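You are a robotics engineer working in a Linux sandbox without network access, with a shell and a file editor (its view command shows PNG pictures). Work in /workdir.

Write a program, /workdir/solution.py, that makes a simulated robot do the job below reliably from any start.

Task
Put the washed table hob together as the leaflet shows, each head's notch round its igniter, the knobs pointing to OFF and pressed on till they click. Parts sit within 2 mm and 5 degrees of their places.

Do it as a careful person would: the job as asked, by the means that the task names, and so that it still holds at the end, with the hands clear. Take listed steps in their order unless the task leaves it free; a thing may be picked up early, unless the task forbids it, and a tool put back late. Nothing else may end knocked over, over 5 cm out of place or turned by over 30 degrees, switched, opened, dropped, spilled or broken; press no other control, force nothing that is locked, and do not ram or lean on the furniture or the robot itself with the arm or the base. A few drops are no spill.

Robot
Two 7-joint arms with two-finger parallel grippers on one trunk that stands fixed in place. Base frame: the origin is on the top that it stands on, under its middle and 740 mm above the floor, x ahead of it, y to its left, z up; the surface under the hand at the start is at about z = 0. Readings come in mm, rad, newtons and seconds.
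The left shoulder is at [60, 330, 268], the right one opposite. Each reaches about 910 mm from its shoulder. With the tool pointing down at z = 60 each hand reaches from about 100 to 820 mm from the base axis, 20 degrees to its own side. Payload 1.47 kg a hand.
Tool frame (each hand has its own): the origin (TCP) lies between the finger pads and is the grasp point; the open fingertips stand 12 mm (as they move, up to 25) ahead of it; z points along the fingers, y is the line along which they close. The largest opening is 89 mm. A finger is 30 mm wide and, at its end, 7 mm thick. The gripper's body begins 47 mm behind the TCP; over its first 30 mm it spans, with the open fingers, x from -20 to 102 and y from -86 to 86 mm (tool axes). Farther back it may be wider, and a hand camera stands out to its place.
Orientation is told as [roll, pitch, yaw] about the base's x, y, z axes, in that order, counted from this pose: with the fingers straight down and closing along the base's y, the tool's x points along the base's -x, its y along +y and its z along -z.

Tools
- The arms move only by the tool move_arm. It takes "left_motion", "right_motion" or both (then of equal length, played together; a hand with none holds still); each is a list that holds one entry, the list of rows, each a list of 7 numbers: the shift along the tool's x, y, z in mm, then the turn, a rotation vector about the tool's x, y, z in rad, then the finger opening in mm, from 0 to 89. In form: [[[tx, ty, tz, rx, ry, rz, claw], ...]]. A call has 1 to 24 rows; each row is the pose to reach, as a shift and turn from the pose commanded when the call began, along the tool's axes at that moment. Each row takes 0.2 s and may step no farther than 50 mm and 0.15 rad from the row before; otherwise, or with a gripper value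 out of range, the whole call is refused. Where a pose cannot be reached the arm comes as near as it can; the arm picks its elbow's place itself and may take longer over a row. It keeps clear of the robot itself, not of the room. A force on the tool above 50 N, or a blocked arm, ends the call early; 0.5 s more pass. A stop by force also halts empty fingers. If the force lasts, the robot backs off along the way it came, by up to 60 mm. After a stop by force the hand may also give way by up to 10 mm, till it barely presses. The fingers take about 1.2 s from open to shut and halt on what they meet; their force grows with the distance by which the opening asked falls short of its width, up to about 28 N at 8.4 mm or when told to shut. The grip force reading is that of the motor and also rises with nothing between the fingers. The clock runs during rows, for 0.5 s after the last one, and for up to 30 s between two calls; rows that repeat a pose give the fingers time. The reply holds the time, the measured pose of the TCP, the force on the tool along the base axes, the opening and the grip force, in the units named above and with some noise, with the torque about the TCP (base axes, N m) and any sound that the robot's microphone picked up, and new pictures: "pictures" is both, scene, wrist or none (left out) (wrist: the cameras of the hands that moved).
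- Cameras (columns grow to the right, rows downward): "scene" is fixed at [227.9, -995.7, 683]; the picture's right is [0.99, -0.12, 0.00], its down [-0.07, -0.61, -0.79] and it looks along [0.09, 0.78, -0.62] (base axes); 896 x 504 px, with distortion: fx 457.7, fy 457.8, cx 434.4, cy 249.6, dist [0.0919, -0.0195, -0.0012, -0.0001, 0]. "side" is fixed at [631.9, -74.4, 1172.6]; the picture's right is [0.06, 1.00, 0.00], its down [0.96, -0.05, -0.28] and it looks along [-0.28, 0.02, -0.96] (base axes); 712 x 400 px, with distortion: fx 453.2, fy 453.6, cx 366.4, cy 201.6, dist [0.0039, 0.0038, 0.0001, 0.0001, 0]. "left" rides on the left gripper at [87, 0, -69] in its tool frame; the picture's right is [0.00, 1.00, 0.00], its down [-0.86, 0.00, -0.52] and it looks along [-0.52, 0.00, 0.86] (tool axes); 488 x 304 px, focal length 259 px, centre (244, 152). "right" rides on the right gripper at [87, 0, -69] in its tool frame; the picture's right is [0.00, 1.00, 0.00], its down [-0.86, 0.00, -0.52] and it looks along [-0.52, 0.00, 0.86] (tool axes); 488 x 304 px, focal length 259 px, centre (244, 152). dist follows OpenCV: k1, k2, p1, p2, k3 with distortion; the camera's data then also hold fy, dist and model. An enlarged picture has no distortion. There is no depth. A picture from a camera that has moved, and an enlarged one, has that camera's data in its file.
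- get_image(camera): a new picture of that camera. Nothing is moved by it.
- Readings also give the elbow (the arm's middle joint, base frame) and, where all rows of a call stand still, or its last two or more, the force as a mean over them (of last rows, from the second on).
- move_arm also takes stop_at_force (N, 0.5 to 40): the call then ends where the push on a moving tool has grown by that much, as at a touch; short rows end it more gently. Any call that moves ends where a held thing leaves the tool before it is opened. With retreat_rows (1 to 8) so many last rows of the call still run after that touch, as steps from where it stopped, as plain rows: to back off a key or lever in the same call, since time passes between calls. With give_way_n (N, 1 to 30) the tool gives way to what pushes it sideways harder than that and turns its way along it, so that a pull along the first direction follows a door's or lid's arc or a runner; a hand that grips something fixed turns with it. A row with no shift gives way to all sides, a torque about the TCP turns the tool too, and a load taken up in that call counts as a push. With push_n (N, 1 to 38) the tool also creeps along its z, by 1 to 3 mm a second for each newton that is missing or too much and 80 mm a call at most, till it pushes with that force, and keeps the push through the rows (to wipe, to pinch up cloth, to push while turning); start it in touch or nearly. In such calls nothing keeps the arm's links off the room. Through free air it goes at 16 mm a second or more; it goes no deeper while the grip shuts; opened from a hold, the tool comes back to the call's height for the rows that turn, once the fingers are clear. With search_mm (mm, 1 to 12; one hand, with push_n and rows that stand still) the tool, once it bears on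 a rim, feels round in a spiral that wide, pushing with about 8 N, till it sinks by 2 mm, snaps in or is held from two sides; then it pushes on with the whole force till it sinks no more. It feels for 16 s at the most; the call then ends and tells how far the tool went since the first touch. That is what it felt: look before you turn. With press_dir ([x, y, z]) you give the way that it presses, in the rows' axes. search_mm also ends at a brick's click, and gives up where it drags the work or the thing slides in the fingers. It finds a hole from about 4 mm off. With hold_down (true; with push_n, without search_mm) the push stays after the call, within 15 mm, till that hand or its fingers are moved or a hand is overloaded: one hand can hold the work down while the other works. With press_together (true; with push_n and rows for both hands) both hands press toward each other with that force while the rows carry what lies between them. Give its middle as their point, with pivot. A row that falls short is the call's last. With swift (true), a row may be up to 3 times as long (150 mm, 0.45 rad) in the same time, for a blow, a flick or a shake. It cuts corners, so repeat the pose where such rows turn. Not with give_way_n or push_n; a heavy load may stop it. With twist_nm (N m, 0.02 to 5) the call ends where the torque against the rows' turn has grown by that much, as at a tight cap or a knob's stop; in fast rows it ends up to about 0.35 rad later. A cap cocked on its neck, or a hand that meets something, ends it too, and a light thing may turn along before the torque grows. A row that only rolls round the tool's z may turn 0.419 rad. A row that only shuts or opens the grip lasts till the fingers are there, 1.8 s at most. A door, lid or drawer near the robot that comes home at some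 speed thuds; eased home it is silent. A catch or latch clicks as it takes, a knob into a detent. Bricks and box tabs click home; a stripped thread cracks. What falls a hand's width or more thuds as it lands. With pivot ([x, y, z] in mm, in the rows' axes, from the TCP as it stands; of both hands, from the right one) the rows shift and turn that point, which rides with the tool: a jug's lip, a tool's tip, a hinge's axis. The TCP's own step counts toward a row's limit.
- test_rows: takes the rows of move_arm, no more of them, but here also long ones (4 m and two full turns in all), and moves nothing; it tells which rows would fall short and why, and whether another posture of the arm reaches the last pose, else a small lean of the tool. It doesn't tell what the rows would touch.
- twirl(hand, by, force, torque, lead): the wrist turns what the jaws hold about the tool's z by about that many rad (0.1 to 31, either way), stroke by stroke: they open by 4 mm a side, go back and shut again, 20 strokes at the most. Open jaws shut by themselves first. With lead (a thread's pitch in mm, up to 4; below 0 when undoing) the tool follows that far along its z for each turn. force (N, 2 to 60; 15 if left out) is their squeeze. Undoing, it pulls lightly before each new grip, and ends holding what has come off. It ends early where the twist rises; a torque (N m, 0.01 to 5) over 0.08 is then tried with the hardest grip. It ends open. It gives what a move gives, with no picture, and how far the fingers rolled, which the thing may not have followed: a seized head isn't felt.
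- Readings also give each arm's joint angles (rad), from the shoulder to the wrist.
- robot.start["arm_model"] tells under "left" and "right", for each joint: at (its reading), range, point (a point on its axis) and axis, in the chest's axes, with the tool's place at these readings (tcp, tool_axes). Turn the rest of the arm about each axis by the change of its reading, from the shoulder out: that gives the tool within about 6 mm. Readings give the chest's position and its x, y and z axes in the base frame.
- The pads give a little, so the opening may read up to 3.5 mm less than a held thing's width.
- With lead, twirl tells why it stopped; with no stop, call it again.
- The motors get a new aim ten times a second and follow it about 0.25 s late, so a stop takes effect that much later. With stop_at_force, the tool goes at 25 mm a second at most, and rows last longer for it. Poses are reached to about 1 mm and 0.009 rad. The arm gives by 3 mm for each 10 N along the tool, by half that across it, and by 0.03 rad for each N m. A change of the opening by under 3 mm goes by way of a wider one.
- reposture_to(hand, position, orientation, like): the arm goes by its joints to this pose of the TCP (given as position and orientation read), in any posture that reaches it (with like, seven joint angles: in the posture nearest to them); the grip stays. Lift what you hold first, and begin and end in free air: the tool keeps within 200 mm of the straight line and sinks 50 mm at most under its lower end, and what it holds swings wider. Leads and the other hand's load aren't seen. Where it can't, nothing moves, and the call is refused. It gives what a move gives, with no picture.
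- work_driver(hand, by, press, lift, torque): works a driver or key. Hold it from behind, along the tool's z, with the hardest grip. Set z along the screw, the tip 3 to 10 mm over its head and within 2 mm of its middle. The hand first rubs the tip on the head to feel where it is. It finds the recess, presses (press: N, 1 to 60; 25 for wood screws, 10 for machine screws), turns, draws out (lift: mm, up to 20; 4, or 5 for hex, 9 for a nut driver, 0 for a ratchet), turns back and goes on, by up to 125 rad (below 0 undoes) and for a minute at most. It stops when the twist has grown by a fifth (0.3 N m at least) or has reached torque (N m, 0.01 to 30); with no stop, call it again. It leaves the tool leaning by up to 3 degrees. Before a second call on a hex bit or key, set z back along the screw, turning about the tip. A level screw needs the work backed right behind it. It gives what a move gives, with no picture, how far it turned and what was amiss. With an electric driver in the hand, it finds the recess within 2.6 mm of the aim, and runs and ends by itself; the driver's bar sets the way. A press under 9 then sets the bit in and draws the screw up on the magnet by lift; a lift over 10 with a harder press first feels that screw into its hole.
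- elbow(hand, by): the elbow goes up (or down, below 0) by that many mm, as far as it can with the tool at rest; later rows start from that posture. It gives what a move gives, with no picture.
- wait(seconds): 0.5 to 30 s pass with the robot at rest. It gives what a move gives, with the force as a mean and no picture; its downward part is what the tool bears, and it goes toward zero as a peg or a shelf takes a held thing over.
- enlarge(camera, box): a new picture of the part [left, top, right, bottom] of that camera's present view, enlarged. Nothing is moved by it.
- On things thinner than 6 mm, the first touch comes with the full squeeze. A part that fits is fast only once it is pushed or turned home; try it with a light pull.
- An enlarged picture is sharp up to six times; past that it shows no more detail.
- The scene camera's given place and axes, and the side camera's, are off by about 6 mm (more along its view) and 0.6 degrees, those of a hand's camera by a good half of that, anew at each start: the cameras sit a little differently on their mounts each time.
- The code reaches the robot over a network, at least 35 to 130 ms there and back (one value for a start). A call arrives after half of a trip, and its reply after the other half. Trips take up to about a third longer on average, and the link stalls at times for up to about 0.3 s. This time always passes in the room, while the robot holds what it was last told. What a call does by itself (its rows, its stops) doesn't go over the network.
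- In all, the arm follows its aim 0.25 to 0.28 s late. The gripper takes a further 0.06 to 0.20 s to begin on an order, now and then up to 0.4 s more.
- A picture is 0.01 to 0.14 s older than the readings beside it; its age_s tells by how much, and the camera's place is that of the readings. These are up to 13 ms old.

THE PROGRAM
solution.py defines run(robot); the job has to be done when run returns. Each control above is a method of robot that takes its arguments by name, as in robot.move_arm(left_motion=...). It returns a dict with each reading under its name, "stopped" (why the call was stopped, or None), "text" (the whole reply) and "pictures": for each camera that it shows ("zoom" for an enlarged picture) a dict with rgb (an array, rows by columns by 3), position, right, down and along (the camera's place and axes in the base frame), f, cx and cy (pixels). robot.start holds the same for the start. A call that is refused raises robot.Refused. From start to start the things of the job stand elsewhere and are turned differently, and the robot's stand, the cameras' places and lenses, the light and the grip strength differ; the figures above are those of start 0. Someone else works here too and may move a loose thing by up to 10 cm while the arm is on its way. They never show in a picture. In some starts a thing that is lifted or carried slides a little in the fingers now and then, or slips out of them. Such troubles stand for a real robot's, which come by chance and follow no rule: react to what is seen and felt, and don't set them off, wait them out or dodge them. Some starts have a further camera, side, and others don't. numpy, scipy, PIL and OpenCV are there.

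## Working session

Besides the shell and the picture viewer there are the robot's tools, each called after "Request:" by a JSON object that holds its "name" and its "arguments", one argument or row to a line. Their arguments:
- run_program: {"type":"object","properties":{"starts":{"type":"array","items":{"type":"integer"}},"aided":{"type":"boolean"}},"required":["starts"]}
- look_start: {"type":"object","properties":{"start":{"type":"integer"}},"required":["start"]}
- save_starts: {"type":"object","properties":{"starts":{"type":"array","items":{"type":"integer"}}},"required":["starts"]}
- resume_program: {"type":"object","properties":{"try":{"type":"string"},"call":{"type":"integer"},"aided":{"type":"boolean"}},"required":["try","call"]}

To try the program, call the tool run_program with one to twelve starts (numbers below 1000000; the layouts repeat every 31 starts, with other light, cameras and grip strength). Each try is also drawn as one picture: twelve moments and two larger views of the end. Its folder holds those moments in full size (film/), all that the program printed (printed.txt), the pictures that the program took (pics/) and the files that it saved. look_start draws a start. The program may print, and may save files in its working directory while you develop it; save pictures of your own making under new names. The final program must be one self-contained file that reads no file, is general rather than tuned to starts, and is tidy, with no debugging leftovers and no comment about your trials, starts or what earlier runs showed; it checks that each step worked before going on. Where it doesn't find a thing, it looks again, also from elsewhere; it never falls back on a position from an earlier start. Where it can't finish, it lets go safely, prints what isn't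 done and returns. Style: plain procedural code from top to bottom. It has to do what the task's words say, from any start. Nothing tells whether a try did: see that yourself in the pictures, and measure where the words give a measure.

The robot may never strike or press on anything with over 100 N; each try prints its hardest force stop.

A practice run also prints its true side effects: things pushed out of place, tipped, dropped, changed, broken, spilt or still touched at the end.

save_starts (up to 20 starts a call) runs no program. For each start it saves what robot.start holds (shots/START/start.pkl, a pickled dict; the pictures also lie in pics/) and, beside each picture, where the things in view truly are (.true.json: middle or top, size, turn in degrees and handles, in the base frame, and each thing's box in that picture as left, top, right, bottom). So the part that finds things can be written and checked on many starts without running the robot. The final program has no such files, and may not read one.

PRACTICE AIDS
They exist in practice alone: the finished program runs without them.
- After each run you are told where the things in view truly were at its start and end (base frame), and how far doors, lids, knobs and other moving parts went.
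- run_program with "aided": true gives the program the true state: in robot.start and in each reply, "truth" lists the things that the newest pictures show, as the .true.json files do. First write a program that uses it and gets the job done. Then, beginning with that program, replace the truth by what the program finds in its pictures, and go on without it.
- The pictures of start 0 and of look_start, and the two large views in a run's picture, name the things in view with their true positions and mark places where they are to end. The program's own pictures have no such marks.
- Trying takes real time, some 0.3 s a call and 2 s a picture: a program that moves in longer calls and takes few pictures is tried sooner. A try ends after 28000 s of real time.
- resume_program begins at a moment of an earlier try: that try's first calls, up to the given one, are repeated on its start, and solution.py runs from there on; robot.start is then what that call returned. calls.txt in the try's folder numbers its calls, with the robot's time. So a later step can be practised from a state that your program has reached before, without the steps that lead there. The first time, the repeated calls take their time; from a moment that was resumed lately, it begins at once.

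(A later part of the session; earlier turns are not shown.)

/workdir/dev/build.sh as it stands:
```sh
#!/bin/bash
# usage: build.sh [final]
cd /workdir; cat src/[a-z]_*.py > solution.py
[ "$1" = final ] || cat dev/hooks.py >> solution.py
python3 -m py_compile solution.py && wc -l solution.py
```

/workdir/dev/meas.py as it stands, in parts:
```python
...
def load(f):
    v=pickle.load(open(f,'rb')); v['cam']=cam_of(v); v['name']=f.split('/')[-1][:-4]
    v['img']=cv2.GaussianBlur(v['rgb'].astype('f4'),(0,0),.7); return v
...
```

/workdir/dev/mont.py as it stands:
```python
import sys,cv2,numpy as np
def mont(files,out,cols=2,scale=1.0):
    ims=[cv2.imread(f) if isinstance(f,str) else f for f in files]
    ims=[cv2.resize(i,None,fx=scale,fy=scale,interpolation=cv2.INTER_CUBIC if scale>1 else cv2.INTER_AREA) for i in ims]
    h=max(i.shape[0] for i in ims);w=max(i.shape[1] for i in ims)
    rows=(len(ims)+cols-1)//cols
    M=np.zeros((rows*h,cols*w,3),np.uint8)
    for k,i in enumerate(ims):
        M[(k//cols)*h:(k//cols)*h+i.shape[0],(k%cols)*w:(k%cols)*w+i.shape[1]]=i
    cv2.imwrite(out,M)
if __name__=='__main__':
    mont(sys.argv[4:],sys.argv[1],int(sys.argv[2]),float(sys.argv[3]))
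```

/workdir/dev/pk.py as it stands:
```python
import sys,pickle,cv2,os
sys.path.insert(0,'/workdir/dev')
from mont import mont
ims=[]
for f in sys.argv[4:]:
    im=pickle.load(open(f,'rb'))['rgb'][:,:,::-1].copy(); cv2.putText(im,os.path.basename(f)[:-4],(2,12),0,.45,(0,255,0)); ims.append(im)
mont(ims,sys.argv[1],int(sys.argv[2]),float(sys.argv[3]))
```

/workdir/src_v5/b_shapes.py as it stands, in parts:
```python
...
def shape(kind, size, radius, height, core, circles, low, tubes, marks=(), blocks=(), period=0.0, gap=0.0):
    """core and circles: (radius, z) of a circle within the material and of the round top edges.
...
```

```bash
cd /workdir; sed 's/hand would fall short//' runs/022_start3/cover.txt | cut -c1-150
```

```text
sring (-3,-393) NONE refused 0 
sring (60,-419) r seat lean27 c3.8 refused 0 
sring (123,-393) r seat lean27 c3.9 refused 0 
sring (149,-330) l seat lean36 c6.0 refused 2 right : row 13 (row 13: the arm would meet the robot's body; short by 22.0 mm and 0.0 rad
sring (123,-267) r seat lean27 c5.5 refused 1 right : row 12 (row 12: the arm would meet the robot's body; short by 24.0 mm and 0.0 rad
sring (60,-241) r seat lean36 c4.3 refused 1 right : row 11 (row 11: the arm would meet the robot's body; short by 19.0 mm and 0.0 rad
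sring (-3,-267) NONE refused 0 
sring (-14,-404) r seat lean27 c3.5 refused 0 
sring (60,-435) r seat lean27 c1.7 refused 0 
sring (134,-404) r seat lean27 c1.8 refused 0 
sring (165,-330) r seat lean27 c1.9 refused 0 
sring (134,-256) r seat lean27 c1.9 refused 0 
sring (60,-225) r seat lean27 c2.0 refused 0 
sring (-14,-256) r relay lean19 c5.3 refused 1 left : row 18, 19, 20, 21, 22 (row 18: the arm would meet the other arm; short by 39.0 mm
sring (0,-79) r seat lean10 c3.7 refused 0 
sring (56,-56) NONE refused 0 
sring (99,0) NONE refused 0 
lhead (-8,-398) r relay lean36 c6.9 refused 4 right : row 10, 15 (row 10: the arm would meet the robot's body; short by 69.0 mm and 0.0
lhead (60,-426) r relay lean27 c3.9 refused 0 
lhead (128,-398) r relay lean27 c3.4 refused 1 right : row 9 (row 9: the arm would meet the robot's body; short by 15.0 mm and 0.0 rad; 
lhead (156,-330) r seat lean27 c4.6 refused 0 
lhead (128,-262) r seat lean27 c4.5 refused 0 
lhead (60,-234) r relay lean27 c5.3 refused 1 right : row 11 (row 11: the arm would meet the robot's body; short by 39.0 mm and 0.0 rad
lhead (-8,-262) r relay lean27 c11.8 refused 2 left : row 12, 13, 14, 18, 19, 20, 21, 22, 23 (row 12: the arm would meet the robot's bod
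lhead (-28,-418) r seat lean19 c3.4 refused 0 
lhead (60,-455) r relay lean27 c2.6 refused 0 
lhead (148,-418) r seat lean19 c2.9 refused 0 
lhead (185,-330) r seat lean19 c2.6 refused 0 
lhead (148,-242) r relay lean27 c2.8 refused 0 
lhead (60,-205) r relay lean19 c4.0 refused 0 
lhead (-28,-242) r relay lean27 c3.6 refused 1 right : row 12 (row 12: the arm would meet the robot's body; short by 7.0 mm and 0.0 rad;
lhead (0,-86) r relay lean10 c4.7 refused 0 
lhead (60,-60) r relay lean10 c11.2 refused 1 left : row 18 (row 18: the arm would meet the other arm; short by 6.0 mm and 0.035 rad; a
lhead (106,0) NONE refused 0 
knob (-1,-391) r relay lean27 c15.8 refused 0 
knob (60,-416) r seat lean36 c6.7 refused 0 
knob (121,-391) r seat lean27 c6.7 refused 0 
knob (146,-330) r seat lean36 c6.6 refused 0 
knob (121,-269) r relay lean36 c6.1 refused 2 right : row 11 (row 11: the arm would meet the robot's body; short by 29.0 mm and 0.0 rad
knob (60,-244) r relay lean36 c6.7 refused 0 
knob (-1,-269) NONE refused 1 left : row 17, 18, 19, 20, 21, 22, 23 (row 17: the arm would meet the other arm; short by
knob (-18,-408) r seat lean27 c5.0 refused 0 
knob (60,-440) r seat lean27 c3.9 refused 0 
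knob (138,-408) r seat lean27 c4.6 refused 0 
knob (170,-330) r seat lean27 c4.8 refused 0 
knob (138,-252) r seat lean27 c4.2 refused 0 
knob (60,-220) r seat lean27 c4.4 refused 0 
knob (-18,-252) r relay lean27 c5.6 refused 1 right : row 14, 15, 16 (row 14: the arm would meet the robot's body; short by 44.0 mm and
knob (0,-76) l seat lean10 c6.9 refused 0 
knob (54,-54) NONE refused 0 
knob (96,0) r seat lean19 c11.4 refused 0 
sdish (-25,-415) r seat lean10 c4.3 refused 0 
sdish (60,-450) r seat lean10 c4.4 refused 0 
sdish (145,-415) r seat lean10 c4.3 refused 0 
sdish (180,-330) r seat lean10 c4.4 refused 0 
sdish (145,-245) r seat lean10 c4.5 refused 0 
sdish (60,-210) r seat lean10 c4.6 refused 0 
sdish (-25,-245) r seat lean19 c5.0 refused 2 right : row 12 (row 12: the arm would meet the robot's body; short by 8.0 mm and 0.0 rad;
sdish (0,-110) r seat lean0 c2.6 refused 0 
sdish (78,-78) r seat lean0 c2.0 refused 0 
sdish (130,0) r seat lean0 c2.9 refused 0 
ldish (-32,-422) r seat lean10 c3.2 refused 2 right : row 9 (row 9: the arm would meet the robot's body; short by 16.0 mm and 0.0 rad; 
ldish (60,-460) r seat lean0 c2.5 refused 0 
ldish (152,-422) r seat lean0 c2.5 refused 0 
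ldish (190,-330) r seat lean0 c2.7 refused 1 right : row 21, 22, 23 (row 21: joint 1 at its end (1 is at the shoulder); short by 23.0 
ldish (152,-238) r relay lean0 c2.0 refused 6 right : row 11, 19, 20, 21, 22 (row 11: the arm would meet the robot's body; short by 20.
ldish (60,-200) r seat lean10 c3.5 refused 2 right : row 21, 22, 23 (row 21: joint 1 at its end (1 is at the shoulder); short by 20.0 
ldish (-32,-238) r seat lean10 c3.4 refused 2 right : row 22, 23 (row 22: joint 1 at its end (1 is at the shoulder); short by 22.0 mm a
ldish (0,-119) r seat lean0 c2.0 refused 0 
ldish (84,-84) r seat lean0 c1.3 refused 0 
ldish (139,0) l seat lean0 c2.1 refused 0 
```

```bash
cd /workdir; dev/build.sh
```

```text
1889 solution.py
```

Request:
{"name": "run_program", "arguments": {
  "starts": [65,91,67,68,74,83,88,80]
}}

```text
start 65: the program ran to its end; ended at 563 s after 451 calls; force stops 0; side effects: none; picture: runs/023_start65/film.png
truly, at the start (base frame, mm): table hob body middle [256.0, 119.0, 40.0], turned 1.0 degrees; large spill dish middle [205.0, 446.0, 8.0], turned -36.0 degrees; large burner head middle [140.0, -87.0, 12.0], turned 56.0 degrees; large flame ring middle [379.0, 495.0, 6.0], turned -143.0 degrees; large burner cap middle [316.0, -387.0, 8.0], turned 17.0 degrees; large pan support middle [487.0, -232.0, 28.0], turned -110.0 degrees; small spill dish middle [245.0, -226.0, 8.0], turned 68.0 degrees; small burner head middle [192.0, 572.0, 12.0], turned 0.0 degrees; small flame ring middle [78.0, -243.0, 6.0], turned 110.0 degrees; small burner cap middle [470.0, 334.0, 8.0], turned 17.0 degrees; small pan support middle [564.0, 583.0, 28.0], turned -65.0 degrees; hob knob middle [513.0, 422.0, 14.0],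 turned -12.0 degrees; hob knob middle [540.0, -378.0, 14.0], turned -113.0 degrees; table hob leaflet middle [633.0, 109.0, 133.0], turned -88.0 degrees
truly, at the end (base frame, mm): table hob body middle [256.0, 119.0, 40.0], turned 1.0 degrees; large spill dish middle [170.0, 136.0, 70.0], turned -95.0 degrees; large burner head middle [171.0, 136.0, 75.0], turned 2.0 degrees; large flame ring middle [170.0, 135.0, 88.0], turned 128.0 degrees; large burner cap middle [316.0, -387.0, 8.0], turned 17.0 degrees; large pan support middle [487.0, -232.0, 28.0], turned -110.0 degrees; small spill dish middle [348.0, 140.0, 70.0], turned 85.0 degrees; small burner head middle [348.0, 140.0, 75.0], turned 2.0 degrees; small flame ring middle [78.0, -244.0, 6.0], turned 109.0 degrees; small burner cap middle [470.0, 334.0, 8.0], turned 17.0 degrees; small pan support middle [564.0, 583.0, 28.0], turned -65.0 degrees; hob knob middle [513.0, 422.0, 14.0], turned -12.0 degrees; hob knob middle [540.0, -378.0, 14.0], turned -113.0 degrees
in <genexpr>
    return all(park(world, other) for other in world.arms if other is not arm)
               ~~~~^^^^^^^^^^^^^^
  File "solution.py", line 899, in park
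    arrived = follow_route(world, arm, goal)
  File "solution.py", line 1802, in g
    r=f(*a,**k)
  File "solution.py", line 873, in follow_route
    if in_reach(arm, way):
       ~~~~~~~~^^^^^^^^^^
  File "solution.py", line 635, in in_reach
    reply = arm.robot.test_rows(**{arm.name + "_motion": [rows_to(arm, thinned(poses, 24))]})
  File "solution.py", line 1885, in test_rows
    if _D.bad>120: raise RuntimeError('too many refusals')
                   ^^^^^^^^^^^^^^^^^^^^^^^^^^^^^^^^^^^^^^^
RuntimeError: too many refusals

repost press:Lhead SLIP:Shead search:Shead Shead:2picks noroute:Sring noroute:Sring noroute:Sring noroute:Sring noroute:Sring noroute:Sring noroute:Sring repost noroute:Sring repost noroute:Sring repost noroute:Sring repost noroute:Sring repost noroute:Sring repost noroute:Sring repost noroute:Sring repost noroute:Sring repost noroute:Sring repost noroute:Sring repost noroute:Sring repost noroute:Sring repost noroute:Sring repost noroute:Sring repost noroute:Sring repost noroute:Sring repost noroute:Sring repost noroute:Sring repost noroute:Sring repost noroute:Sring repost noroute:Sring repost noroute:Sring repost noroute:Sring repost noroute:Sring repost noroute:Sring repost noroute:Sring repost noroute:Sring repost noroute:Sring repost noroute:Sring repost noroute:Sring repost noroute:Sring noroute:Sring noroute:Sring repost refusals 121

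start 91: the program ran to its end; ended at 662 s after 431 calls; force stops 0; side effects: none; picture: runs/023_start91/film.png
truly, at the start (base frame, mm): table hob body middle [344.0, -100.0, 40.0], turned -90.0 degrees; large spill dish middle [285.0, 172.0, 8.0], turned -64.0 degrees; large burner head middle [500.0, -381.0, 12.0], turned -12.0 degrees; large flame ring middle [305.0, 326.0, 6.0], turned 0.0 degrees; large burner cap middle [359.0, -489.0, 8.0], turned -64.0 degrees; large pan support middle [533.0, -560.0, 28.0], turned 23.0 degrees; small spill dish middle [187.0, -368.0, 8.0], turned -102.0 degrees; small burner head middle [605.0, 270.0, 12.0], turned -18.0 degrees; small flame ring middle [79.0, -457.0, 6.0], turned 68.0 degrees; small burner cap middle [198.0, 301.0, 8.0], turned -90.0 degrees; small pan support middle [443.0, 171.0, 28.0], turned -119.0 degrees; hob knob middle [582.0, 185.0, 14.0], turned -164.0 degrees; hob knob middle [168.0, -579.0, 14.0], turned 51.0 degrees; table hob leaflet middle [668.0, -79.0, 133.0], turned -92.0 degrees
truly, at the end (base frame, mm): table hob body middle [344.0, -100.0, 40.0], turned -90.0 degrees; large spill dish middle [363.0, -14.0, 70.0], turned -94.0 degrees; large burner head middle [363.0, -15.0, 75.0], turned -89.0 degrees; large flame ring middle [363.0, -15.0, 88.0], turned -44.0 degrees; large burner cap middle [363.0, -16.0, 96.0], turned 11.0 degrees; large pan support middle [364.0, -15.0, 90.0], turned 90.0 degrees; small spill dish middle [363.0, -191.0, 70.0], turned -71.0 degrees; small burner head middle [364.0, -192.0, 75.0], turned -90.0 degrees; small flame ring middle [364.0, -192.0, 88.0], turned 173.0 degrees; small burner cap middle [364.0, -192.0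, 96.0], turned -105.0 degrees; small pan support middle [363.0, -191.0, 90.0], turned -180.0 degrees; hob knob middle [246.0, -192.0, 79.0], turned -90.0 degrees; hob knob middle [246.0, -15.0, 79.0], turned -90.0 degrees
The hob is put together.
Sdish:2picks noroute:Shead noroute:Shead Shead:3picks repost refusals 7

start 67: the program ran to its end; ended at 814 s after 472 calls; force stops 0; side effects: none; picture: runs/023_start67/film.png
truly, at the start (base frame, mm): table hob body middle [312.0, -35.0, 40.0], turned -172.0 degrees; large spill dish middle [251.0, 229.0, 8.0], turned -86.0 degrees; large burner head middle [233.0, -419.0, 12.0], turned 155.0 degrees; large flame ring middle [388.0, 474.0, 6.0], turned -108.0 degrees; large burner cap middle [624.0, -328.0, 8.0], turned 64.0 degrees; large pan support middle [383.0, -344.0, 28.0], turned -67.0 degrees; small spill dish middle [197.0, -296.0, 8.0], turned 88.0 degrees; small burner head middle [194.0, 340.0, 12.0], turned -32.0 degrees; small flame ring middle [409.0, -578.0, 6.0], turned -55.0 degrees; small burner cap middle [100.0, 181.0, 8.0], turned -105.0 degrees; small pan support middle [480.0, 283.0, 28.0], turned 73.0 degrees; hob knob middle [359.0, 324.0, 14.0], turned 45.0 degrees; hob knob middle [537.0, -379.0, 14.0], turned -149.0 degrees; table hob leaflet middle [627.0, -25.0, 133.0], turned -93.0 degrees
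truly, at the end (base frame, mm): table hob body middle [308.0, -45.0, 40.0], turned -169.0 degrees; large spill dish middle [395.0, -46.0, 70.0], turned -105.0 degrees; large burner head middle [395.0, -46.0, 75.0], turned -169.0 degrees; large flame ring middle [396.0, -46.0, 88.0], turned -176.0 degrees; large burner cap middle [624.0, -328.0, 8.0], turned 64.0 degrees; large pan support middle [223.0, -85.0, 90.0], turned -120.0 degrees; small spill dish middle [213.0, -84.0, 77.0], turned 71.0 degrees; small burner head middle [220.0, -82.0, 77.0], turned -169.0 degrees; small flame ring middle [227.0, -63.0, 91.0], turned 52.0 degrees; small burner cap middle [100.0, 181.0, 8.0], turned -105.0 degrees; small pan support middle [480.0, 283.0, 28.0], turned 73.0 degrees; hob knob middle [359.0, 324.0, 14.0], turned 45.0 degrees; hob knob middle [537.0, -379.0, 14.0], turned -149.0 degrees
Not done: small ring, large cap, small cap, large support, small support, knob, knob.
relay:Shead Shead:2picks insp:None insp:None insp:None insp:t90 search:Sring tip:Sring search:Sring press:Sring repost press:Sring insp:t19 search:Sring insp:t19 search:Sring insp:t23 search:Sring insp:t25 search:Sring insp:t22 search:Sring Sring:13picks:FAILED refusals 3

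start 68: the program ran to its end; ended at 573 s after 370 calls; force stops 0; side effects: none; picture: runs/023_start68/film.png
truly, at the start (base frame, mm): table hob body middle [344.0, 250.0, 40.0], turned -90.0 degrees; large spill dish middle [75.0, 491.0, 8.0], turned 105.0 degrees; large burner head middle [455.0, -162.0, 12.0], turned 13.0 degrees; large flame ring middle [251.0, 737.0, 6.0], turned 146.0 degrees; large burner cap middle [582.0, -150.0, 8.0], turned 76.0 degrees; large pan support middle [455.0, -24.0, 28.0], turned -91.0 degrees; small spill dish middle [300.0, -51.0, 8.0], turned -172.0 degrees; small burner head middle [422.0, 740.0, 12.0], turned -111.0 degrees; small flame ring middle [105.0, -38.0, 6.0], turned -160.0 degrees; small burner cap middle [603.0, 632.0, 8.0], turned -158.0 degrees; small pan support middle [416.0, 544.0, 28.0], turned -101.0 degrees; hob knob middle [588.0, 553.0, 14.0], turned 119.0 degrees; hob knob middle [264.0, -222.0, 14.0], turned -119.0 degrees; table hob leaflet middle [662.0, 245.0, 133.0], turned -85.0 degrees
truly, at the end (base frame, mm): table hob body middle [344.0, 250.0, 40.0], turned -90.0 degrees; large spill dish middle [363.0, 335.0, 70.0], turned -32.0 degrees; large burner head middle [364.0, 335.0, 75.0], turned -91.0 degrees; large flame ring middle [362.0, 334.0, 88.0], turned 86.0 degrees; large burner cap middle [362.0, 335.0, 96.0], turned 120.0 degrees; large pan support middle [364.0, 335.0, 90.0], turned -90.0 degrees; small spill dish middle [363.0, 158.0, 70.0], turned -142.0 degrees; small burner head middle [363.0, 159.0, 75.0], turned -88.0 degrees; small flame ring middle [362.0, 158.0, 88.0], turned -145.0 degrees; small burner cap middle [362.0, 159.0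, 96.0], turned 142.0 degrees; small pan support middle [363.0, 157.0, 90.0], turned -90.0 degrees; hob knob middle [246.0, 335.0, 79.0], turned -91.0 degrees; hob knob middle [246.0, 158.0, 79.0], turned -90.0 degrees; paprika tin middle [208.0, -825.0, 10.0], turned -78.0 degrees
The hob is put together.
repost Lhead:2picks press:Shead press:knob repost refusals 1

start 74: the program ran to its end; ended at 598 s after 383 calls; force stops 0; side effects: none; picture: runs/023_start74/film.png
truly, at the start (base frame, mm): table hob body middle [269.0, -67.0, 40.0], turned -178.0 degrees; large spill dish middle [199.0, 195.0, 8.0], turned 28.0 degrees; large burner head middle [337.0, -567.0, 12.0], turned -155.0 degrees; large flame ring middle [370.0, 337.0, 6.0], turned 100.0 degrees; large burner cap middle [434.0, -482.0, 8.0], turned 141.0 degrees; large pan support middle [404.0, -335.0, 28.0], turned -80.0 degrees; small spill dish middle [236.0, -281.0, 8.0], turned 84.0 degrees; small burner head middle [496.0, 301.0, 12.0], turned -180.0 degrees; small flame ring middle [119.0, -409.0, 6.0], turned -163.0 degrees; small burner cap middle [380.0, 479.0, 8.0], turned 93.0 degrees; small pan support middle [463.0, 170.0, 28.0], turned -123.0 degrees; hob knob middle [608.0, 322.0, 14.0], turned -9.0 degrees; hob knob middle [506.0, 21.0, 14.0], turned -5.0 degrees; table hob leaflet middle [666.0, 32.0, 133.0], turned -87.0 degrees
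truly, at the end (base frame, mm): table hob body middle [269.0, -67.0, 40.0], turned -178.0 degrees; large spill dish middle [355.0, -83.0, 70.0], turned -2.0 degrees; large burner head middle [355.0, -84.0, 75.0], turned -178.0 degrees; large flame ring middle [355.0, -84.0, 88.0], turned 41.0 degrees; large burner cap middle [355.0, -83.0, 96.0], turned -157.0 degrees; large pan support middle [355.0, -82.0, 90.0], turned -88.0 degrees; small spill dish middle [178.0, -89.0, 70.0], turned 176.0 degrees; small burner head middle [178.0, -90.0, 75.0], turned -176.0 degrees; small flame ring middle [178.0, -89.0, 88.0], turned -43.0 degrees; small burner cap middle [178.0, -89.0, 96.0], turned -11.0 degrees; small pan support middle [178.0, -89.0, 90.0], turned -88.0 degrees; hob knob middle [174.0, 28.0, 79.0], turned -178.0 degrees; hob knob middle [351.0, 34.0, 79.0], turned -178.0 degrees
The hob is put together.
search:Lhead Lhead:2picks press:Shead press:Sring refusals 0

start 83: the program ran to its end; ended at 749 s after 457 calls; force stops 0; side effects: none; picture: runs/023_start83/film.png
truly, at the start (base frame, mm): table hob body middle [344.0, 250.0, 40.0], turned -90.0 degrees; large spill dish middle [278.0, 558.0, 8.0], turned -91.0 degrees; large burner head middle [348.0, -265.0, 12.0], turned 74.0 degrees; large flame ring middle [594.0, 549.0, 6.0], turned -10.0 degrees; large burner cap middle [499.0, -168.0, 8.0], turned -89.0 degrees; large pan support middle [421.0, -24.0, 28.0], turned -72.0 degrees; small spill dish middle [136.0, 88.0, 8.0], turned -16.0 degrees; small burner head middle [476.0, 675.0, 12.0], turned 77.0 degrees; small flame ring middle [170.0, -136.0, 6.0], turned 97.0 degrees; small burner cap middle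 [94.0, 491.0, 8.0], turned 18.0 degrees; small pan support middle [440.0, 524.0, 28.0], turned -116.0 degrees; hob knob middle [511.0, 315.0, 14.0], turned -45.0 degrees; hob knob middle [691.0, -103.0, 14.0], turned -147.0 degrees; table hob leaflet middle [667.0, 261.0, 133.0], turned -87.0 degrees
truly, at the end (base frame, mm): table hob body middle [344.0, 250.0, 40.0], turned -90.0 degrees; large spill dish middle [364.0, 335.0, 70.0], turned -134.0 degrees; large burner head middle [364.0, 335.0, 75.0], turned -90.0 degrees; large flame ring middle [363.0, 335.0, 88.0], turned -55.0 degrees; large burner cap middle [362.0, 335.0, 96.0], turned -45.0 degrees; large pan support middle [364.0, 335.0, 90.0], turned 1.0 degrees; small spill dish middle [364.0, 158.0, 70.0], turned 14.0 degrees; small burner head middle [363.0, 159.0, 75.0], turned -91.0 degrees; small flame ring middle [362.0, 159.0, 88.0], turned 99.0 degrees; small burner cap middle [362.0, 158.0, 96.0], turned -88.0 degrees; small pan support middle [363.0, 158.0, 90.0], turned -180.0 degrees; hob knob middle [246.0, 158.0, 79.0], turned -87.0 degrees; hob knob middle [246.0, 335.0, 79.0], turned -90.0 degrees; paprika tin middle [208.0, -825.0, 10.0], turned -78.0 degrees
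The hob is put together.
repost press:Shead repost SLIP:Sring search:Sring Sring:2picks search:knob knob:2picks repost noroute:knob noroute:knob repost relay:knob press:knob press:knob press:knob knob:2picks refusals 2

start 88: the program ran to its end; ended at 587 s after 381 calls; force stops 0; side effects: none; picture: runs/023_start88/film.png
truly, at the start (base frame, mm): table hob body middle [344.0, 50.0, 40.0], turned -90.0 degrees; large spill dish middle [188.0, 311.0, 8.0], turned -89.0 degrees; large burner head middle [189.0, -430.0, 12.0], turned -8.0 degrees; large flame ring middle [288.0, 579.0, 6.0], turned -87.0 degrees; large burner cap middle [536.0, -371.0, 8.0], turned -42.0 degrees; large pan support middle [454.0, -245.0, 28.0], turned -92.0 degrees; small spill dish middle [166.0, -207.0, 8.0], turned -89.0 degrees; small burner head middle [241.0, 459.0, 12.0], turned -116.0 degrees; small flame ring middle [41.0, -146.0, 6.0], turned -120.0 degrees; small burner cap middle [435.0, 553.0, 8.0], turned -50.0 degrees; small pan support middle [445.0, 363.0, 28.0], turned -116.0 degrees; hob knob middle [637.0, 336.0, 14.0], turned -36.0 degrees; hob knob middle [301.0, -339.0, 14.0], turned 4.0 degrees; table hob leaflet middle [685.0, 53.0, 133.0], turned -91.0 degrees
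truly, at the end (base frame, mm): table hob body middle [344.0, 50.0, 40.0], turned -90.0 degrees; large spill dish middle [362.0, 136.0, 70.0], turned -178.0 degrees; large burner head middle [364.0, 135.0, 75.0], turned -89.0 degrees; large flame ring middle [363.0, 135.0, 88.0], turned -177.0 degrees; large burner cap middle [363.0, 135.0, 96.0], turned 18.0 degrees; large pan support middle [363.0, 135.0, 90.0], turned 0.0 degrees; small spill dish middle [363.0, -42.0, 70.0], turned -134.0 degrees; small burner head middle [364.0, -42.0, 75.0], turned -90.0 degrees; small flame ring middle [363.0, -42.0, 88.0], turned -151.0 degrees; small burner cap middle [363.0, -42.0, 96.0], turned -140.0 degrees; small pan support middle [363.0, -43.0, 90.0], turned 180.0 degrees; hob knob middle [246.0, 135.0, 79.0], turned -91.0 degrees; hob knob middle [246.0, -42.0, 79.0], turned -89.0 degrees
The hob is put together.
Sdish:2picks press:knob refusals 0

start 80: the program ran to its end; ended at 653 s after 437 calls; force stops 0; side effects: none; picture: runs/023_start80/film.png
truly, at the start (base frame, mm): table hob body middle [344.0, 0.0, 40.0], turned -90.0 degrees; large spill dish middle [288.0, 270.0, 8.0], turned -65.0 degrees; large burner head middle [215.0, -376.0, 12.0], turned -54.0 degrees; large flame ring middle [478.0, 417.0, 6.0], turned 168.0 degrees; large burner cap middle [416.0, -478.0, 8.0], turned 173.0 degrees; large pan support middle [626.0, -378.0, 28.0], turned -141.0 degrees; small spill dish middle [141.0, -210.0, 8.0], turned 101.0 degrees; small burner head middle [116.0, 143.0, 12.0], turned 30.0 degrees; small flame ring middle [363.0, -293.0, 6.0], turned 104.0 degrees; small burner cap middle [336.0, 490.0, 8.0],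 turned 101.0 degrees; small pan support middle [451.0, 279.0, 28.0], turned -101.0 degrees; hob knob middle [526.0, 168.0, 14.0], turned -173.0 degrees; hob knob middle [372.0, -373.0, 14.0], turned 79.0 degrees; table hob leaflet middle [662.0, 10.0, 133.0], turned -89.0 degrees
truly, at the end (base frame, mm): table hob body middle [344.0, 0.0, 40.0], turned -90.0 degrees; large spill dish middle [363.0, 85.0, 70.0], turned -93.0 degrees; large burner head middle [364.0, 85.0, 75.0], turned -89.0 degrees; large flame ring middle [364.0, 85.0, 88.0], turned 108.0 degrees; large burner cap middle [363.0, 86.0, 96.0], turned -112.0 degrees; large pan support middle [362.0, 86.0, 90.0], turned -90.0 degrees; small spill dish middle [363.0, -92.0, 70.0], turned 93.0 degrees; small burner head middle [363.0, -91.0, 75.0], turned -90.0 degrees; small flame ring middle [363.0, -92.0, 88.0], turned 163.0 degrees; small burner cap middle [363.0, -92.0, 96.0], turned 11.0 degrees; small pan support middle [362.0, -91.0, 90.0], turned 180.0 degrees; hob knob middle [246.0, -92.0, 79.0], turned -91.0 degrees; hob knob middle [246.0, 85.0, 79.0], turned -90.0 degrees
The hob is put together.
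SLIP:Ldish search:Ldish Ldish:2picks search:Sdish SLIP:Sdish search:Sdish Sdish:3picks refusals 1
```

```bash
cd /workdir; grep -A45 '== Sring' runs/023_start67/log.txt | cut -c1-250; echo; grep -A22 '== Sring' runs/023_start65/log.txt | cut -c1-290
```

```text
 324.6 == Sring (408.4,-579.0,-0.0 y0.0 t0.0)
 335.9  plan right j [0.3, -1.4, -0.7, 2.0, -0.9, 2.2, 1.1] seat cost0.4 w43 (408.4,-579.0,25.8 y135.0 t0.0) roll171-> (223.3,-66.8,107.8 y-126.9 t0.0) roll175
 340.8   standing s053.pkl q0.94 (408.9,-578.9,0.0 y-0.0 t0.0) vs guess [0.5 0.1 0.0 |-0.0 0.0 -0.0]
 349.7   pick True w 42.2 j [1.1, -1.5, -1.5, 2.3, -1.5, 1.6, 1.1]
 392.1    fallen
 392.1    fallen
 392.1    fallen 1.15(421.3,118.9,51.2 tilt54 az128) 1.13(452.5,152.3,23.5 tilt102 az-72) 0.98(486.3,148.1,24.3 tilt128 az146)
 392.1    fallen 1.48(453.2,161.8,24.2 tilt129 az-76) 1.25(427.6,101.2,67.2 tilt46 az108) 0.88(400.6,76.4,86.0 tilt65 az115)
 419.5    inspect s059.pkl (453.2,161.8,24.2 tilt129 az-76) -> None q0.33
 429.7    inspect s061.pkl (427.6,101.2,67.2 tilt46 az108) -> None q0.47
 459.6    fallen 1.16(459.7,134.4,15.5 tilt46 az108)
 459.6    fallen
 459.6    fallen 1.17(244.1,-747.8,23.0 tilt99 az98) 1.10(346.0,-747.9,22.1 tilt93 az78) 1.01(278.1,-736.1,21.4 tilt87 az-79)
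 485.1    inspect s066.pkl (244.1,-747.8,23.0 tilt99 az98) -> None q0.55
 503.5    inspect s068.pkl (459.7,134.4,15.5 tilt46 az108) -> (454.2,134.0,20.7 tilt90 az91) q0.82
 503.5   look_for True near [222. -67. 135.] (454.2,134.0,20.7 tilt90 az91)
 503.5  plan left j [2.2, -1.3, -1.4, 2.4, -1.5, 1.6, 1.8] tip cost3.3 w43 (454.1,140.0,36.1 y-89.0 t0.0) roll297-> (515.0,420.0,56.8 y101.2 t84.0) roll62
 510.1   lying check s069.pkl True
 519.3   pick True w 42.3 j [2.2, -1.4, -1.5, 2.2, -1.4, 1.5, 2.9]
 542.5    inspect s072.pkl (517.4,403.4,0.0 tilt0 az61) -> (518.9,402.7,0.0 tilt0 az0) q0.86
 542.5   look_for True near [518. 406.  49.] (518.9,402.7,0.0 tilt0 az0)
 542.5  plan left j [0.9, 1.0, -1.4, 2.0, -2.0, -1.0, 3.0] seat cost0.1 w43 (518.9,402.7,25.8 y-144.9 t0.0) roll206-> (223.3,-66.8,107.8 y128.1 t0.0) roll196
 546.8   standing s073.pkl q0.84 (518.7,402.9,0.0 y-129.9 t0.0) vs guess [-0.0 -0.3 0.0 |-0.0 -0.0 0.0]
 555.9   pick True w 42.3 j [0.5, 1.1, -1.2, 1.7, -2.0, -1.2, 2.8]
 562.4   held s074.pkl q0.72 w 42.3 slide(tool) [0.4 -0.3 -0.0 |0.4 1.0 -0.0]
 563.9   lowered short 31.0 xy err [1.2 3.7] F [ 0.4  5.1 -0.7] w 42.3 j [2.0, 0.9, -1.3, 1.8, -2.2, -1.3, 2.7]
 568.4    ! left (228.9,-56.6,114.9 y129.6 t1.7) w 42.3 F [0.69 3.45 2.93] stopped in row 8 (left hand): it sank and bears again, or is held from two sides; the commanded pose is now th {}
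 568.4   press 9 {'search_mm': 3} moved [  4.    6.6 -23.6] F [0.69 3.45 2.93]
 572.1   seated s075.pkl q0.72 (223.9,-57.0,91.9 y143.3 t6.3) vs guess [5.3 -8.2 9.9 |-2.4 5.8 0.1]
 572.1  plan left j [2.0, 0.8, -1.4, 1.8, -2.3, -1.3, 2.7] seat cost0.0 w43 (221.2,-56.3,117.6 y128.4 t6.3) roll199-> (223.3,-66.8,107.8 y128.1 t0.0) roll196
 575.1   seated s076.pkl q0.76 (223.7,-56.9,91.8 y143.4 t6.7) vs guess [0.3 0.1 -0.1 |-0.6 0.1 0.0]
 579.7    touch at [-0.9 -0.4 -16.6 |-0.3 -0.1 -0.1] F [0.5 0.9 0.8]
 581.0   pick False w 60.6 j [2.2, 0.8, -1.5, 1.8, -2.3, -1.3, 2.7]
 581.0  plan left j [2.2, 0.8, -1.5, 1.8, -2.3, -1.3, 2.7] seat cost0.1 w43 (220.7,-56.4,117.5 y98.4 t6.7) roll169-> (223.3,-66.8,107.8 y98.1 t0.0) roll166
 584.0   seated s077.pkl q0.79 (223.5,-56.6,91.1 y143.4 t6.6) vs guess [0.4 -0.1 -0.7 |0.2 0.0 -0.0]
 587.6    touch at [-0.3 -0.3 -25.2 |-0.2 -0.2 -0.1] F [0.4 0.6 0.8]
 588.8   pick False w 60.6 j [2.2, 0.7, -1.4, 1.8, -2.4, -1.2, 2.3]
 588.8  plan left j [2.2, 0.7, -1.4, 1.8, -2.4, -1.2, 2.3] seat cost0.2 w43 (220.5,-56.0,116.8 y68.2 t6.6) roll139-> (223.3,-66.8,107.8 y83.1 t0.0) roll151
 591.8   seated s078.pkl q0.74 (223.3,-56.8,91.2 y143.4 t6.6) vs guess [0.0 0.3 0.1 |0.3 0.1 -0.0]
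 596.5    touch at [0.2 -0.5 -17.8 |0.2 0.1 -0.0] F [-0.4 -0.2  1.4]
 597.7   pick False w 60.6 j [2.2, 0.6, -1.3, 1.8, -2.5, -1.1, 1.9]
 597.7  plan left j [2.2, 0.6, -1.3, 1.8, -2.5, -1.1, 1.9] seat cost0.3 w43 (220.4,-56.0,116.8 y158.3 t6.6) roll229-> (223.3,-66.8,107.8 y128.1 t0.0) roll196
 602.5   seated s079.pkl q0.78 (224.0,-56.6,91.3 y143.3 t6.5) vs guess [-0.5 -0.6 0.1 |0.1 -0.1 0.0]
 606.2    touch at [-0.3 1.0 -23.9 |-0.2 -0.2 0.0] F [0.7 0.  0.9]
 607.4   pick False w 60.6 j [2.2, 1.1, -1.7, 1.9, -2.1, -1.4, 3.1]
 607.4    unreachable left (221.2,-55.8,117.0 y-171.9 t6.5) left hand would fall short: row 1, 2, 3, 4, 5, 6, 7, 8, 9 (row 1: the arm would meet the robot's body; short by 1.0 mm and 0.105 rad; another posture of the arm reaches the last pose)

 320.0 == Sring (78.3,-242.6,-0.0 y-0.0 t0.0)
 327.9  plan right j [-0.4, -0.9, -0.7, 2.1, -0.5, 1.7, 0.6] seat cost4.1 w43 (79.6,-237.7,29.2 y-105.0 t27.0) roll179-> (352.0,142.9,111.2 y-148.6 t27.0) roll158
 336.3   standing s055.pkl q0.90 (78.4,-242.7,0.0 y-0.0 t0.0) vs guess [0.1 -0.1 0.0 |-0.0 -0.0 -0.0]
 344.9   pick True w 42.7 j [1.1, -0.6, 0.4, 3.1, 0.2, 1.1, -0.1]
 344.9    no route right (79.7,-237.7,43.2 y-105.0 t27.0) (352.0,142.9,138.2 y-148.6 t27.0) right hand would fall short: row 1 (row 1: the arm would meet the robot's body; short by 12.0 mm and 0.0 rad; another posture of the arm reaches the last pose)
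 344.9    no route right (79.7,-237.7,43.2 y-105.0 t27.0) (79.7,-237.7,56.2 y-105.0 t27.0) right hand would fall short: row 1, 2, 3 (row 1: the arm would meet the robot's body; short by 12.0 mm and 0.0 rad; no clear posture reaches the last pose from 
 347.5   lowered short 15.3 xy err [-0.4  0.3] F [ 0.4 -1.   0.5] w 42.7 j [1.1, -0.5, 0.4, 3.1, 0.2, 1.0, -0.1]
 349.7    ! right (79.2,-237.3,44.4 y-105.1 t27.0) w 55.5 F [-0.6  0.1 -0.3] None {'right hand out of reach, approached as far as the arm can': "row 2 (row 2: the arm would meet the robot's body; short by 4.0 mm and 0.0 rad)"}
 350.9    ! right (79.3,-237.3,44.4 y-105.1 t27.0) w 60.8 F [-0.1  1.   0.8] None {'right hand out of reach, approached as far as the arm can': "row 1 (row 1: the arm would meet the robot's body; short by 30.0 mm and 0.0 rad)"}
 350.9   standing s056.pkl q0.87 (78.0,-241.8,-0.0 y-0.9 t0.0) vs guess [-0.0 0.8 -0.0 |-0.0 -0.0 -0.9]
 360.2  plan left j [0.7, -1.6, -0.5, 2.0, -1.0, 2.5, 1.4] seat cost6.0 w43 (79.8,-235.4,29.0 y-105.9 t36.0) roll336-> (354.2,140.3,111.0 y-178.6 t36.0) roll204
 374.7   standing s057.pkl q0.83 (78.3,-242.5,0.0 y-0.9 t0.0) vs guess [0.3 -0.7 0.0 |-0.0 0.0 -0.0]
 383.1   pick True w 42.5 j [1.9, 0.5, -0.4, 2.1, 1.8, 0.3, 1.2]
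 383.1    no route left (79.4,-235.4,40.5 y-105.9 t36.0) (354.2,140.3,138.0 y-178.6 t36.0) left hand would fall short: row 1 (row 1: the arm would meet the robot's body; short by 17.0 mm and 0.0 rad; another posture of the arm reaches the last pose)
 383.1    no route left (79.4,-235.4,40.5 y-105.9 t36.0) (80.1,-236.1,56.0 y-105.9 t36.0) left hand would fall short: row 1, 2, 3, 4 (row 1: the arm would meet the robot's body; short by 17.0 mm and 0.0 rad; no clear posture reaches the last pose fro
 385.7   lowered short 18.8 xy err [ 0.2 -0.3] F [ 0.6  0.6 -0.3] w 42.5 j [2.0, 0.5, -0.4, 2.1, 1.9, 0.3, 1.2]
 387.8    ! left (79.4,-235.5,41.6 y-105.9 t36.0) w 55.8 F [ 0.1 -0.1  0. ] None {'left hand out of reach, approached as far as the arm can': "row 2 (row 2: the arm would meet the robot's body; short by 7.0 mm and 0.0 rad)"}
 389.1    ! left (79.5,-235.5,41.5 y-105.9 t36.0) w 60.9 F [0.1 0.4 0.4] None {'left hand out of reach, approached as far as the arm can': "row 1 (row 1: the arm would meet the robot's body; short by 30.0 mm and 0.0 rad)"}
 389.1   standing s058.pkl q0.90 (77.7,-242.4,0.0 y-0.5 t0.0) vs guess [-1.0 -0.2 0.0 |-0.0 -0.0 0.3]
 405.8    unreachable right (76.4,-237.4,29.2 y-75.5 t27.0) right hand would fall short: row 10 (row 10: the arm would meet the robot's body; short by 23.0 mm and 0.0 rad; another posture of the arm reaches the last pose)
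 405.8    unreachable right (79.1,-237.4,29.2 y-105.5 t27.0) right hand would fall short: row 11 (row 11: the arm would meet the robot's body; short by 15.0 mm and 0.0 rad; another posture of the arm reaches the last pose)
 405.8    unreachable right (76.4,-237.4,29.2 y-75.5 t27.0) right hand would fall short: row 10 (row 10: the arm would meet the robot's body; short by 23.0 mm and 0.0 rad; another posture of the arm reaches the last pose)
 405.8    unreachable right (79.1,-237.4,29.2 y-105.5 t27.0) right hand would fall short: row 11 (row 11: the arm would meet the robot's body; short by 15.0 mm and 0.0 rad; another posture of the arm reaches the last pose)
```

View /workdir/runs/023_start67/film.png

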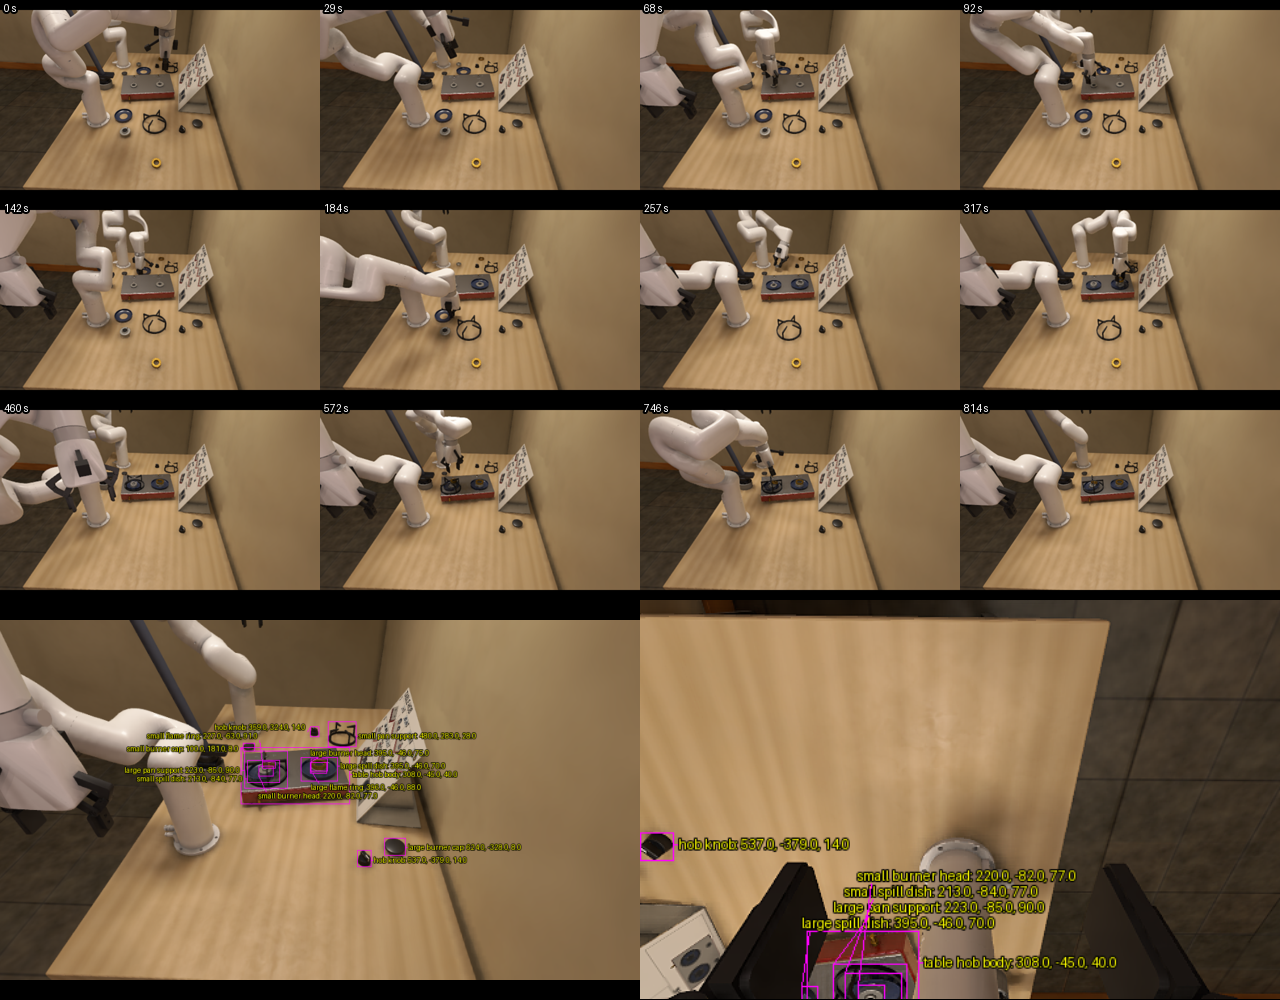

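```bash
cd /workdir; grep survey runs/023_start67/log.txt; awk '$2>340 && $2<395' runs/023_start67/calls.txt | tr '\n' ';'; ls runs/023_start67/film; python3 dev/pk.py view/a.png 3 1.0 runs/023_start67/s05[3-7].pkl; python3 - <<'EOF'
import pickle
for n in (53,54,55):
    p=pickle.load(open(f'/workdir/runs/023_start67/s0{n}.pkl','rb')); print(n,p['hand'],p['tool'][:3,3].round(),p['width'],p['extra'] and p['extra']['tag'])
EOF
```

```text
 104.6 survey True hob (310.2,-24.1,0.0 y-171.9 t0.0) leaflet (628.0,-24.0,0.0 y-3.0 t0.0) Ldish(253,229) Sdish(197,-296) Lhead(234,-419) Shead(193,339) Lring(387,473) Sring(408,-579) Lcap(623,-329) Scap(102,181) Lsupport(383,-345) Ssupport(479,284) knob(536,-380) knob(357,323)
227 340.8 s move_arm;228 340.9 s enlarge;229 344.1 s move_arm;230 345.5 s move_arm;231 346.5 s move_arm;232 348.5 s move_arm;233 349.7 s move_arm;234 350.0 s test_rows;235 355.0 s move_arm;236 356.4 s move_arm;237 357.4 s move_arm;238 358.7 s move_arm;239 358.9 s test_rows;240 360.9 s move_arm;241 361.0 s get_image;242 362.0 s test_rows;243 365.2 s move_arm;244 365.3 s get_image;245 366.4 s test_rows;246 371.4 s move_arm;247 372.2 s move_arm;248 372.3 s get_image;249 373.1 s test_rows;250 378.1 s move_arm;251 380.9 s move_arm;252 381.1 s test_rows;253 386.1 s move_arm;254 391.2 s move_arm;255 392.1 s move_arm;256 392.2 s get_image;00_0s.png
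01_29s.png
02_68s.png
03_92s.png
04_142s.png
05_184s.png
06_257s.png
07_317s.png
08_460s.png
09_572s.png
10_746s.png
11_814s.png
53 right [ 408. -578.  106.] 60.8 standing
54 right [198. -95. 258.] 88.9 None
55 right [254. -85. 258.] 88.9 None
```

View /workdir/view/a.png

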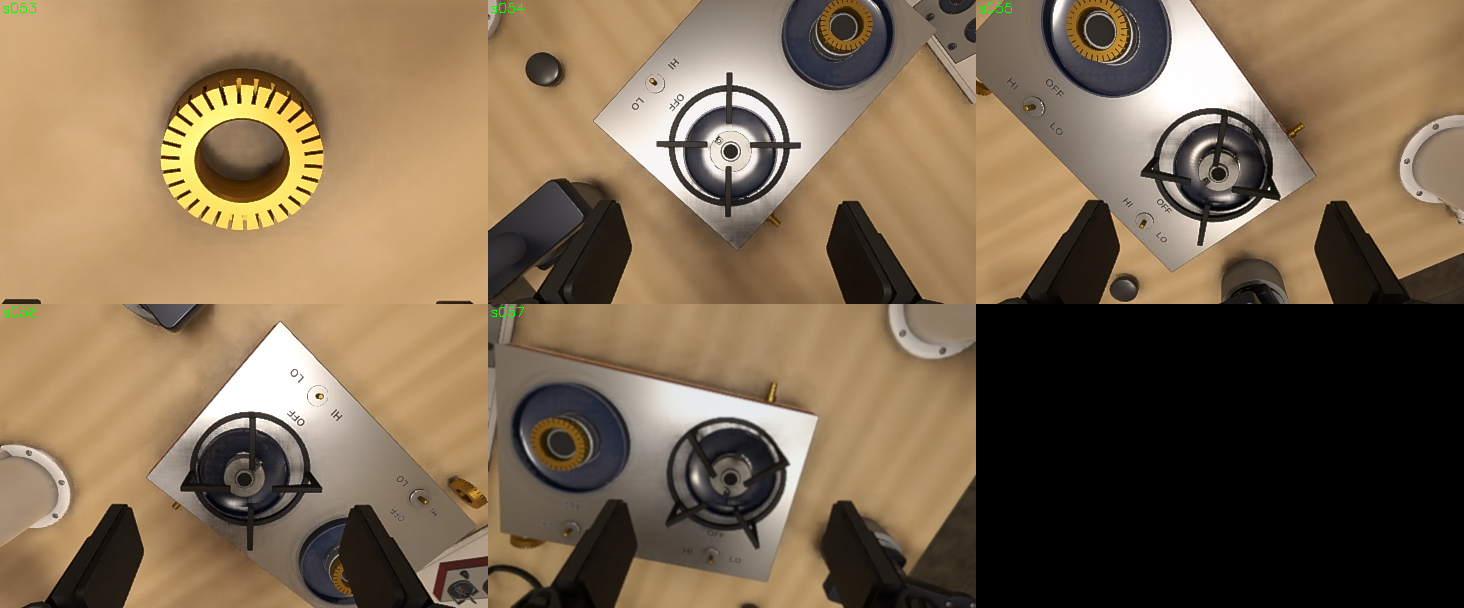

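```bash
cd /workdir; python3 - <<'EOF'
import cv2,sys
sys.path.insert(0,'dev'); from mont import mont
ims=[]
for f in '00_0s 03_92s 04_142s 05_184s 06_257s 07_317s'.split():
    im=cv2.imread(f'runs/023_start67/film/{f}.png'); h,w=im.shape[:2]; im=im[int(.3*h):int(.95*h),int(.22*w):int(.72*w)].copy(); cv2.putText(im,f,(2,14),0,.5,(0,255,0)); ims.append(im)
print(ims[0].shape); mont(ims,'view/a.png',3,1.0)
EOF
sed -n '/== Ldish/,/== Sring/p' runs/023_start67/log.txt | cut -c1-200 | grep -v -e held -e lowered
```

```text
(260, 320, 3)
 104.6 == Ldish (252.9,229.4,0.0 y-0.0 t0.0)
 127.5  plan left j [0.3, -1.4, -0.7, 2.0, -0.9, 2.2, 1.1] seat cost1.2 w4 (237.6,172.2,28.7 y165.0 t0.0) roll207-> (363.0,-89.2,90.7 y143.1 t0.0) roll197
 134.8   standing s035.pkl q0.86 (251.2,229.8,0.0 y-0.0 t0.0) vs guess [-1.7 0.3 0.0 |0.0 -0.0 -0.0]
 143.4   pick True w 4.8 j [1.5, -0.6, -1.0, 3.0, -0.8, 0.7, 1.0]
 155.9   seated s037.pkl q0.80 (398.2,-41.1,62.0 y-21.9 t0.0) vs guess [-0.6 0.5 0.0 |0.0 0.0 -0.0]
 155.9 == Sdish (196.9,-295.9,-0.0 y0.0 t0.0)
 168.7    unreachable right (240.4,-270.8,28.7 y120.0 t0.0) right hand would fall short: row 9 (row 9: the arm would meet the robot's body; short by 18.0 mm and 0.0 rad; another posture of the arm rea
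 168.7    unreachable right (247.1,-295.9,28.7 y90.0 t0.0) right hand would fall short: row 9 (row 9: the arm would meet the robot's body; short by 16.0 mm and 0.0 rad; another posture of the arm reac
 168.7  plan right j [-1.6, -0.6, 0.0, 2.2, 0.0, 1.5, -0.0] seat cost3.3 w4 (247.1,-295.9,28.7 y-90.0 t0.0) roll260-> (269.9,-85.5,90.7 y-111.9 t0.0) roll199
 175.9   standing s038.pkl q0.93 (197.0,-295.7,-0.0 y-0.4 t0.0) vs guess [0.1 0.2 -0.0 |0.0 -0.0 -0.4]
 185.3   pick True w 4.7 j [0.9, -1.0, -1.1, 3.1, -1.1, 1.0, -0.7]
 197.3   seated s040.pkl q0.81 (223.1,-67.0,62.0 y-17.6 t0.0) vs guess [-0.2 -0.3 -0.0 |-0.0 -0.0 4.3]
 197.3 == Lhead (234.0,-418.8,-0.0 y65.8 t0.0)
 197.3  plan right j [1.6, -0.6, -0.7, 2.6, -0.4, 1.0, 0.1] seat cost1.3 w56 (234.0,-418.8,31.2 y-129.2 t0.0) roll258-> (398.6,-41.8,94.2 y-96.9 t0.0) roll223
 202.4   standing s041.pkl q0.87 (233.3,-418.0,-0.0 y64.9 t0.0) vs guess [0.5 0.9 -0.0 |-0.0 -0.0 -0.9]
 211.6   pick True w 56.1 j [0.4, -1.4, -1.4, 3.1, -1.4, 1.4, -0.5]
 226.8   seated s043.pkl q0.77 (398.6,-41.4,63.0 y97.7 t0.0) vs guess [0.4 -0.1 -0.0 |-0.0 -0.0 -0.4]
 226.8 == Shead (192.9,338.7,-0.0 y-124.6 t0.0)
 237.1  plan left j [0.4, -1.4, -0.6, 2.0, -0.9, 2.3, 1.2] relay cost5.0 w45 (195.7,332.8,36.1 y115.4 t36.0) roll149-> (203.3,250.7,36.1 y-120.0 t36.0) roll228
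 243.5   standing s044.pkl q0.60 (194.1,339.9,0.0 y-120.9 t0.0) vs guess [-1.7 0.3 0.0 |-0.0 0.0 3.7]
 252.6   pick True w 44.3 j [1.7, -1.2, -1.4, 2.9, -1.1, 1.9, 0.4]
 265.7   standing s046.pkl q0.74 (200.2,245.6,0.0 y2.0 t0.0) vs guess [0.2 0.6 0.0 |-0.0 0.0 2.0]
 265.7  plan left j [0.7, -1.4, -1.3, 3.0, -0.6, 1.4, 1.7] seat cost2.9 w45 (201.9,244.7,34.8 y152.0 t10.0) roll182-> (224.0,-65.0,97.8 y-111.9 t10.0) roll311
 270.4   standing s047.pkl q0.83 (200.5,245.0,0.0 y3.6 t0.0) vs guess [0.3 -0.6 0.0 |0.0 -0.0 1.6]
 279.4   pick True w 44.6 j [1.5, -1.3, -1.3, 3.0, -1.1, 1.5, 0.9]
 292.3   seated s049.pkl q0.78 (223.1,-65.9,63.0 y98.6 t0.0) vs guess [0.9 0.1 0.0 |0.0 0.0 0.5]
 292.3 == Lring (386.9,473.4,0.0 y0.0 t0.0)
 292.3  plan left j [2.4, -0.5, -1.2, 2.4, -0.5, 0.9, 2.7] seat cost0.1 w54 (386.9,473.4,24.3 y-150.0 t0.0) roll186-> (398.6,-41.8,106.3 y143.1 t0.0) roll191
 300.7   standing s050.pkl q0.90 (388.3,473.7,0.0 y-0.0 t0.0) vs guess [1.4 0.4 0.0 |-0.0 0.0 -0.0]
 309.6   pick True w 54.2 j [1.1, -1.4, -1.6, 2.5, -1.4, 1.4, 1.0]
 324.6   seated s052.pkl q0.83 (399.2,-41.7,82.0 y-66.9 t0.0) vs guess [0.1 0.7 0.0 |-0.0 0.0 0.0]
 324.6 == Sring (408.4,-579.0,-0.0 y0.0 t0.0)
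```

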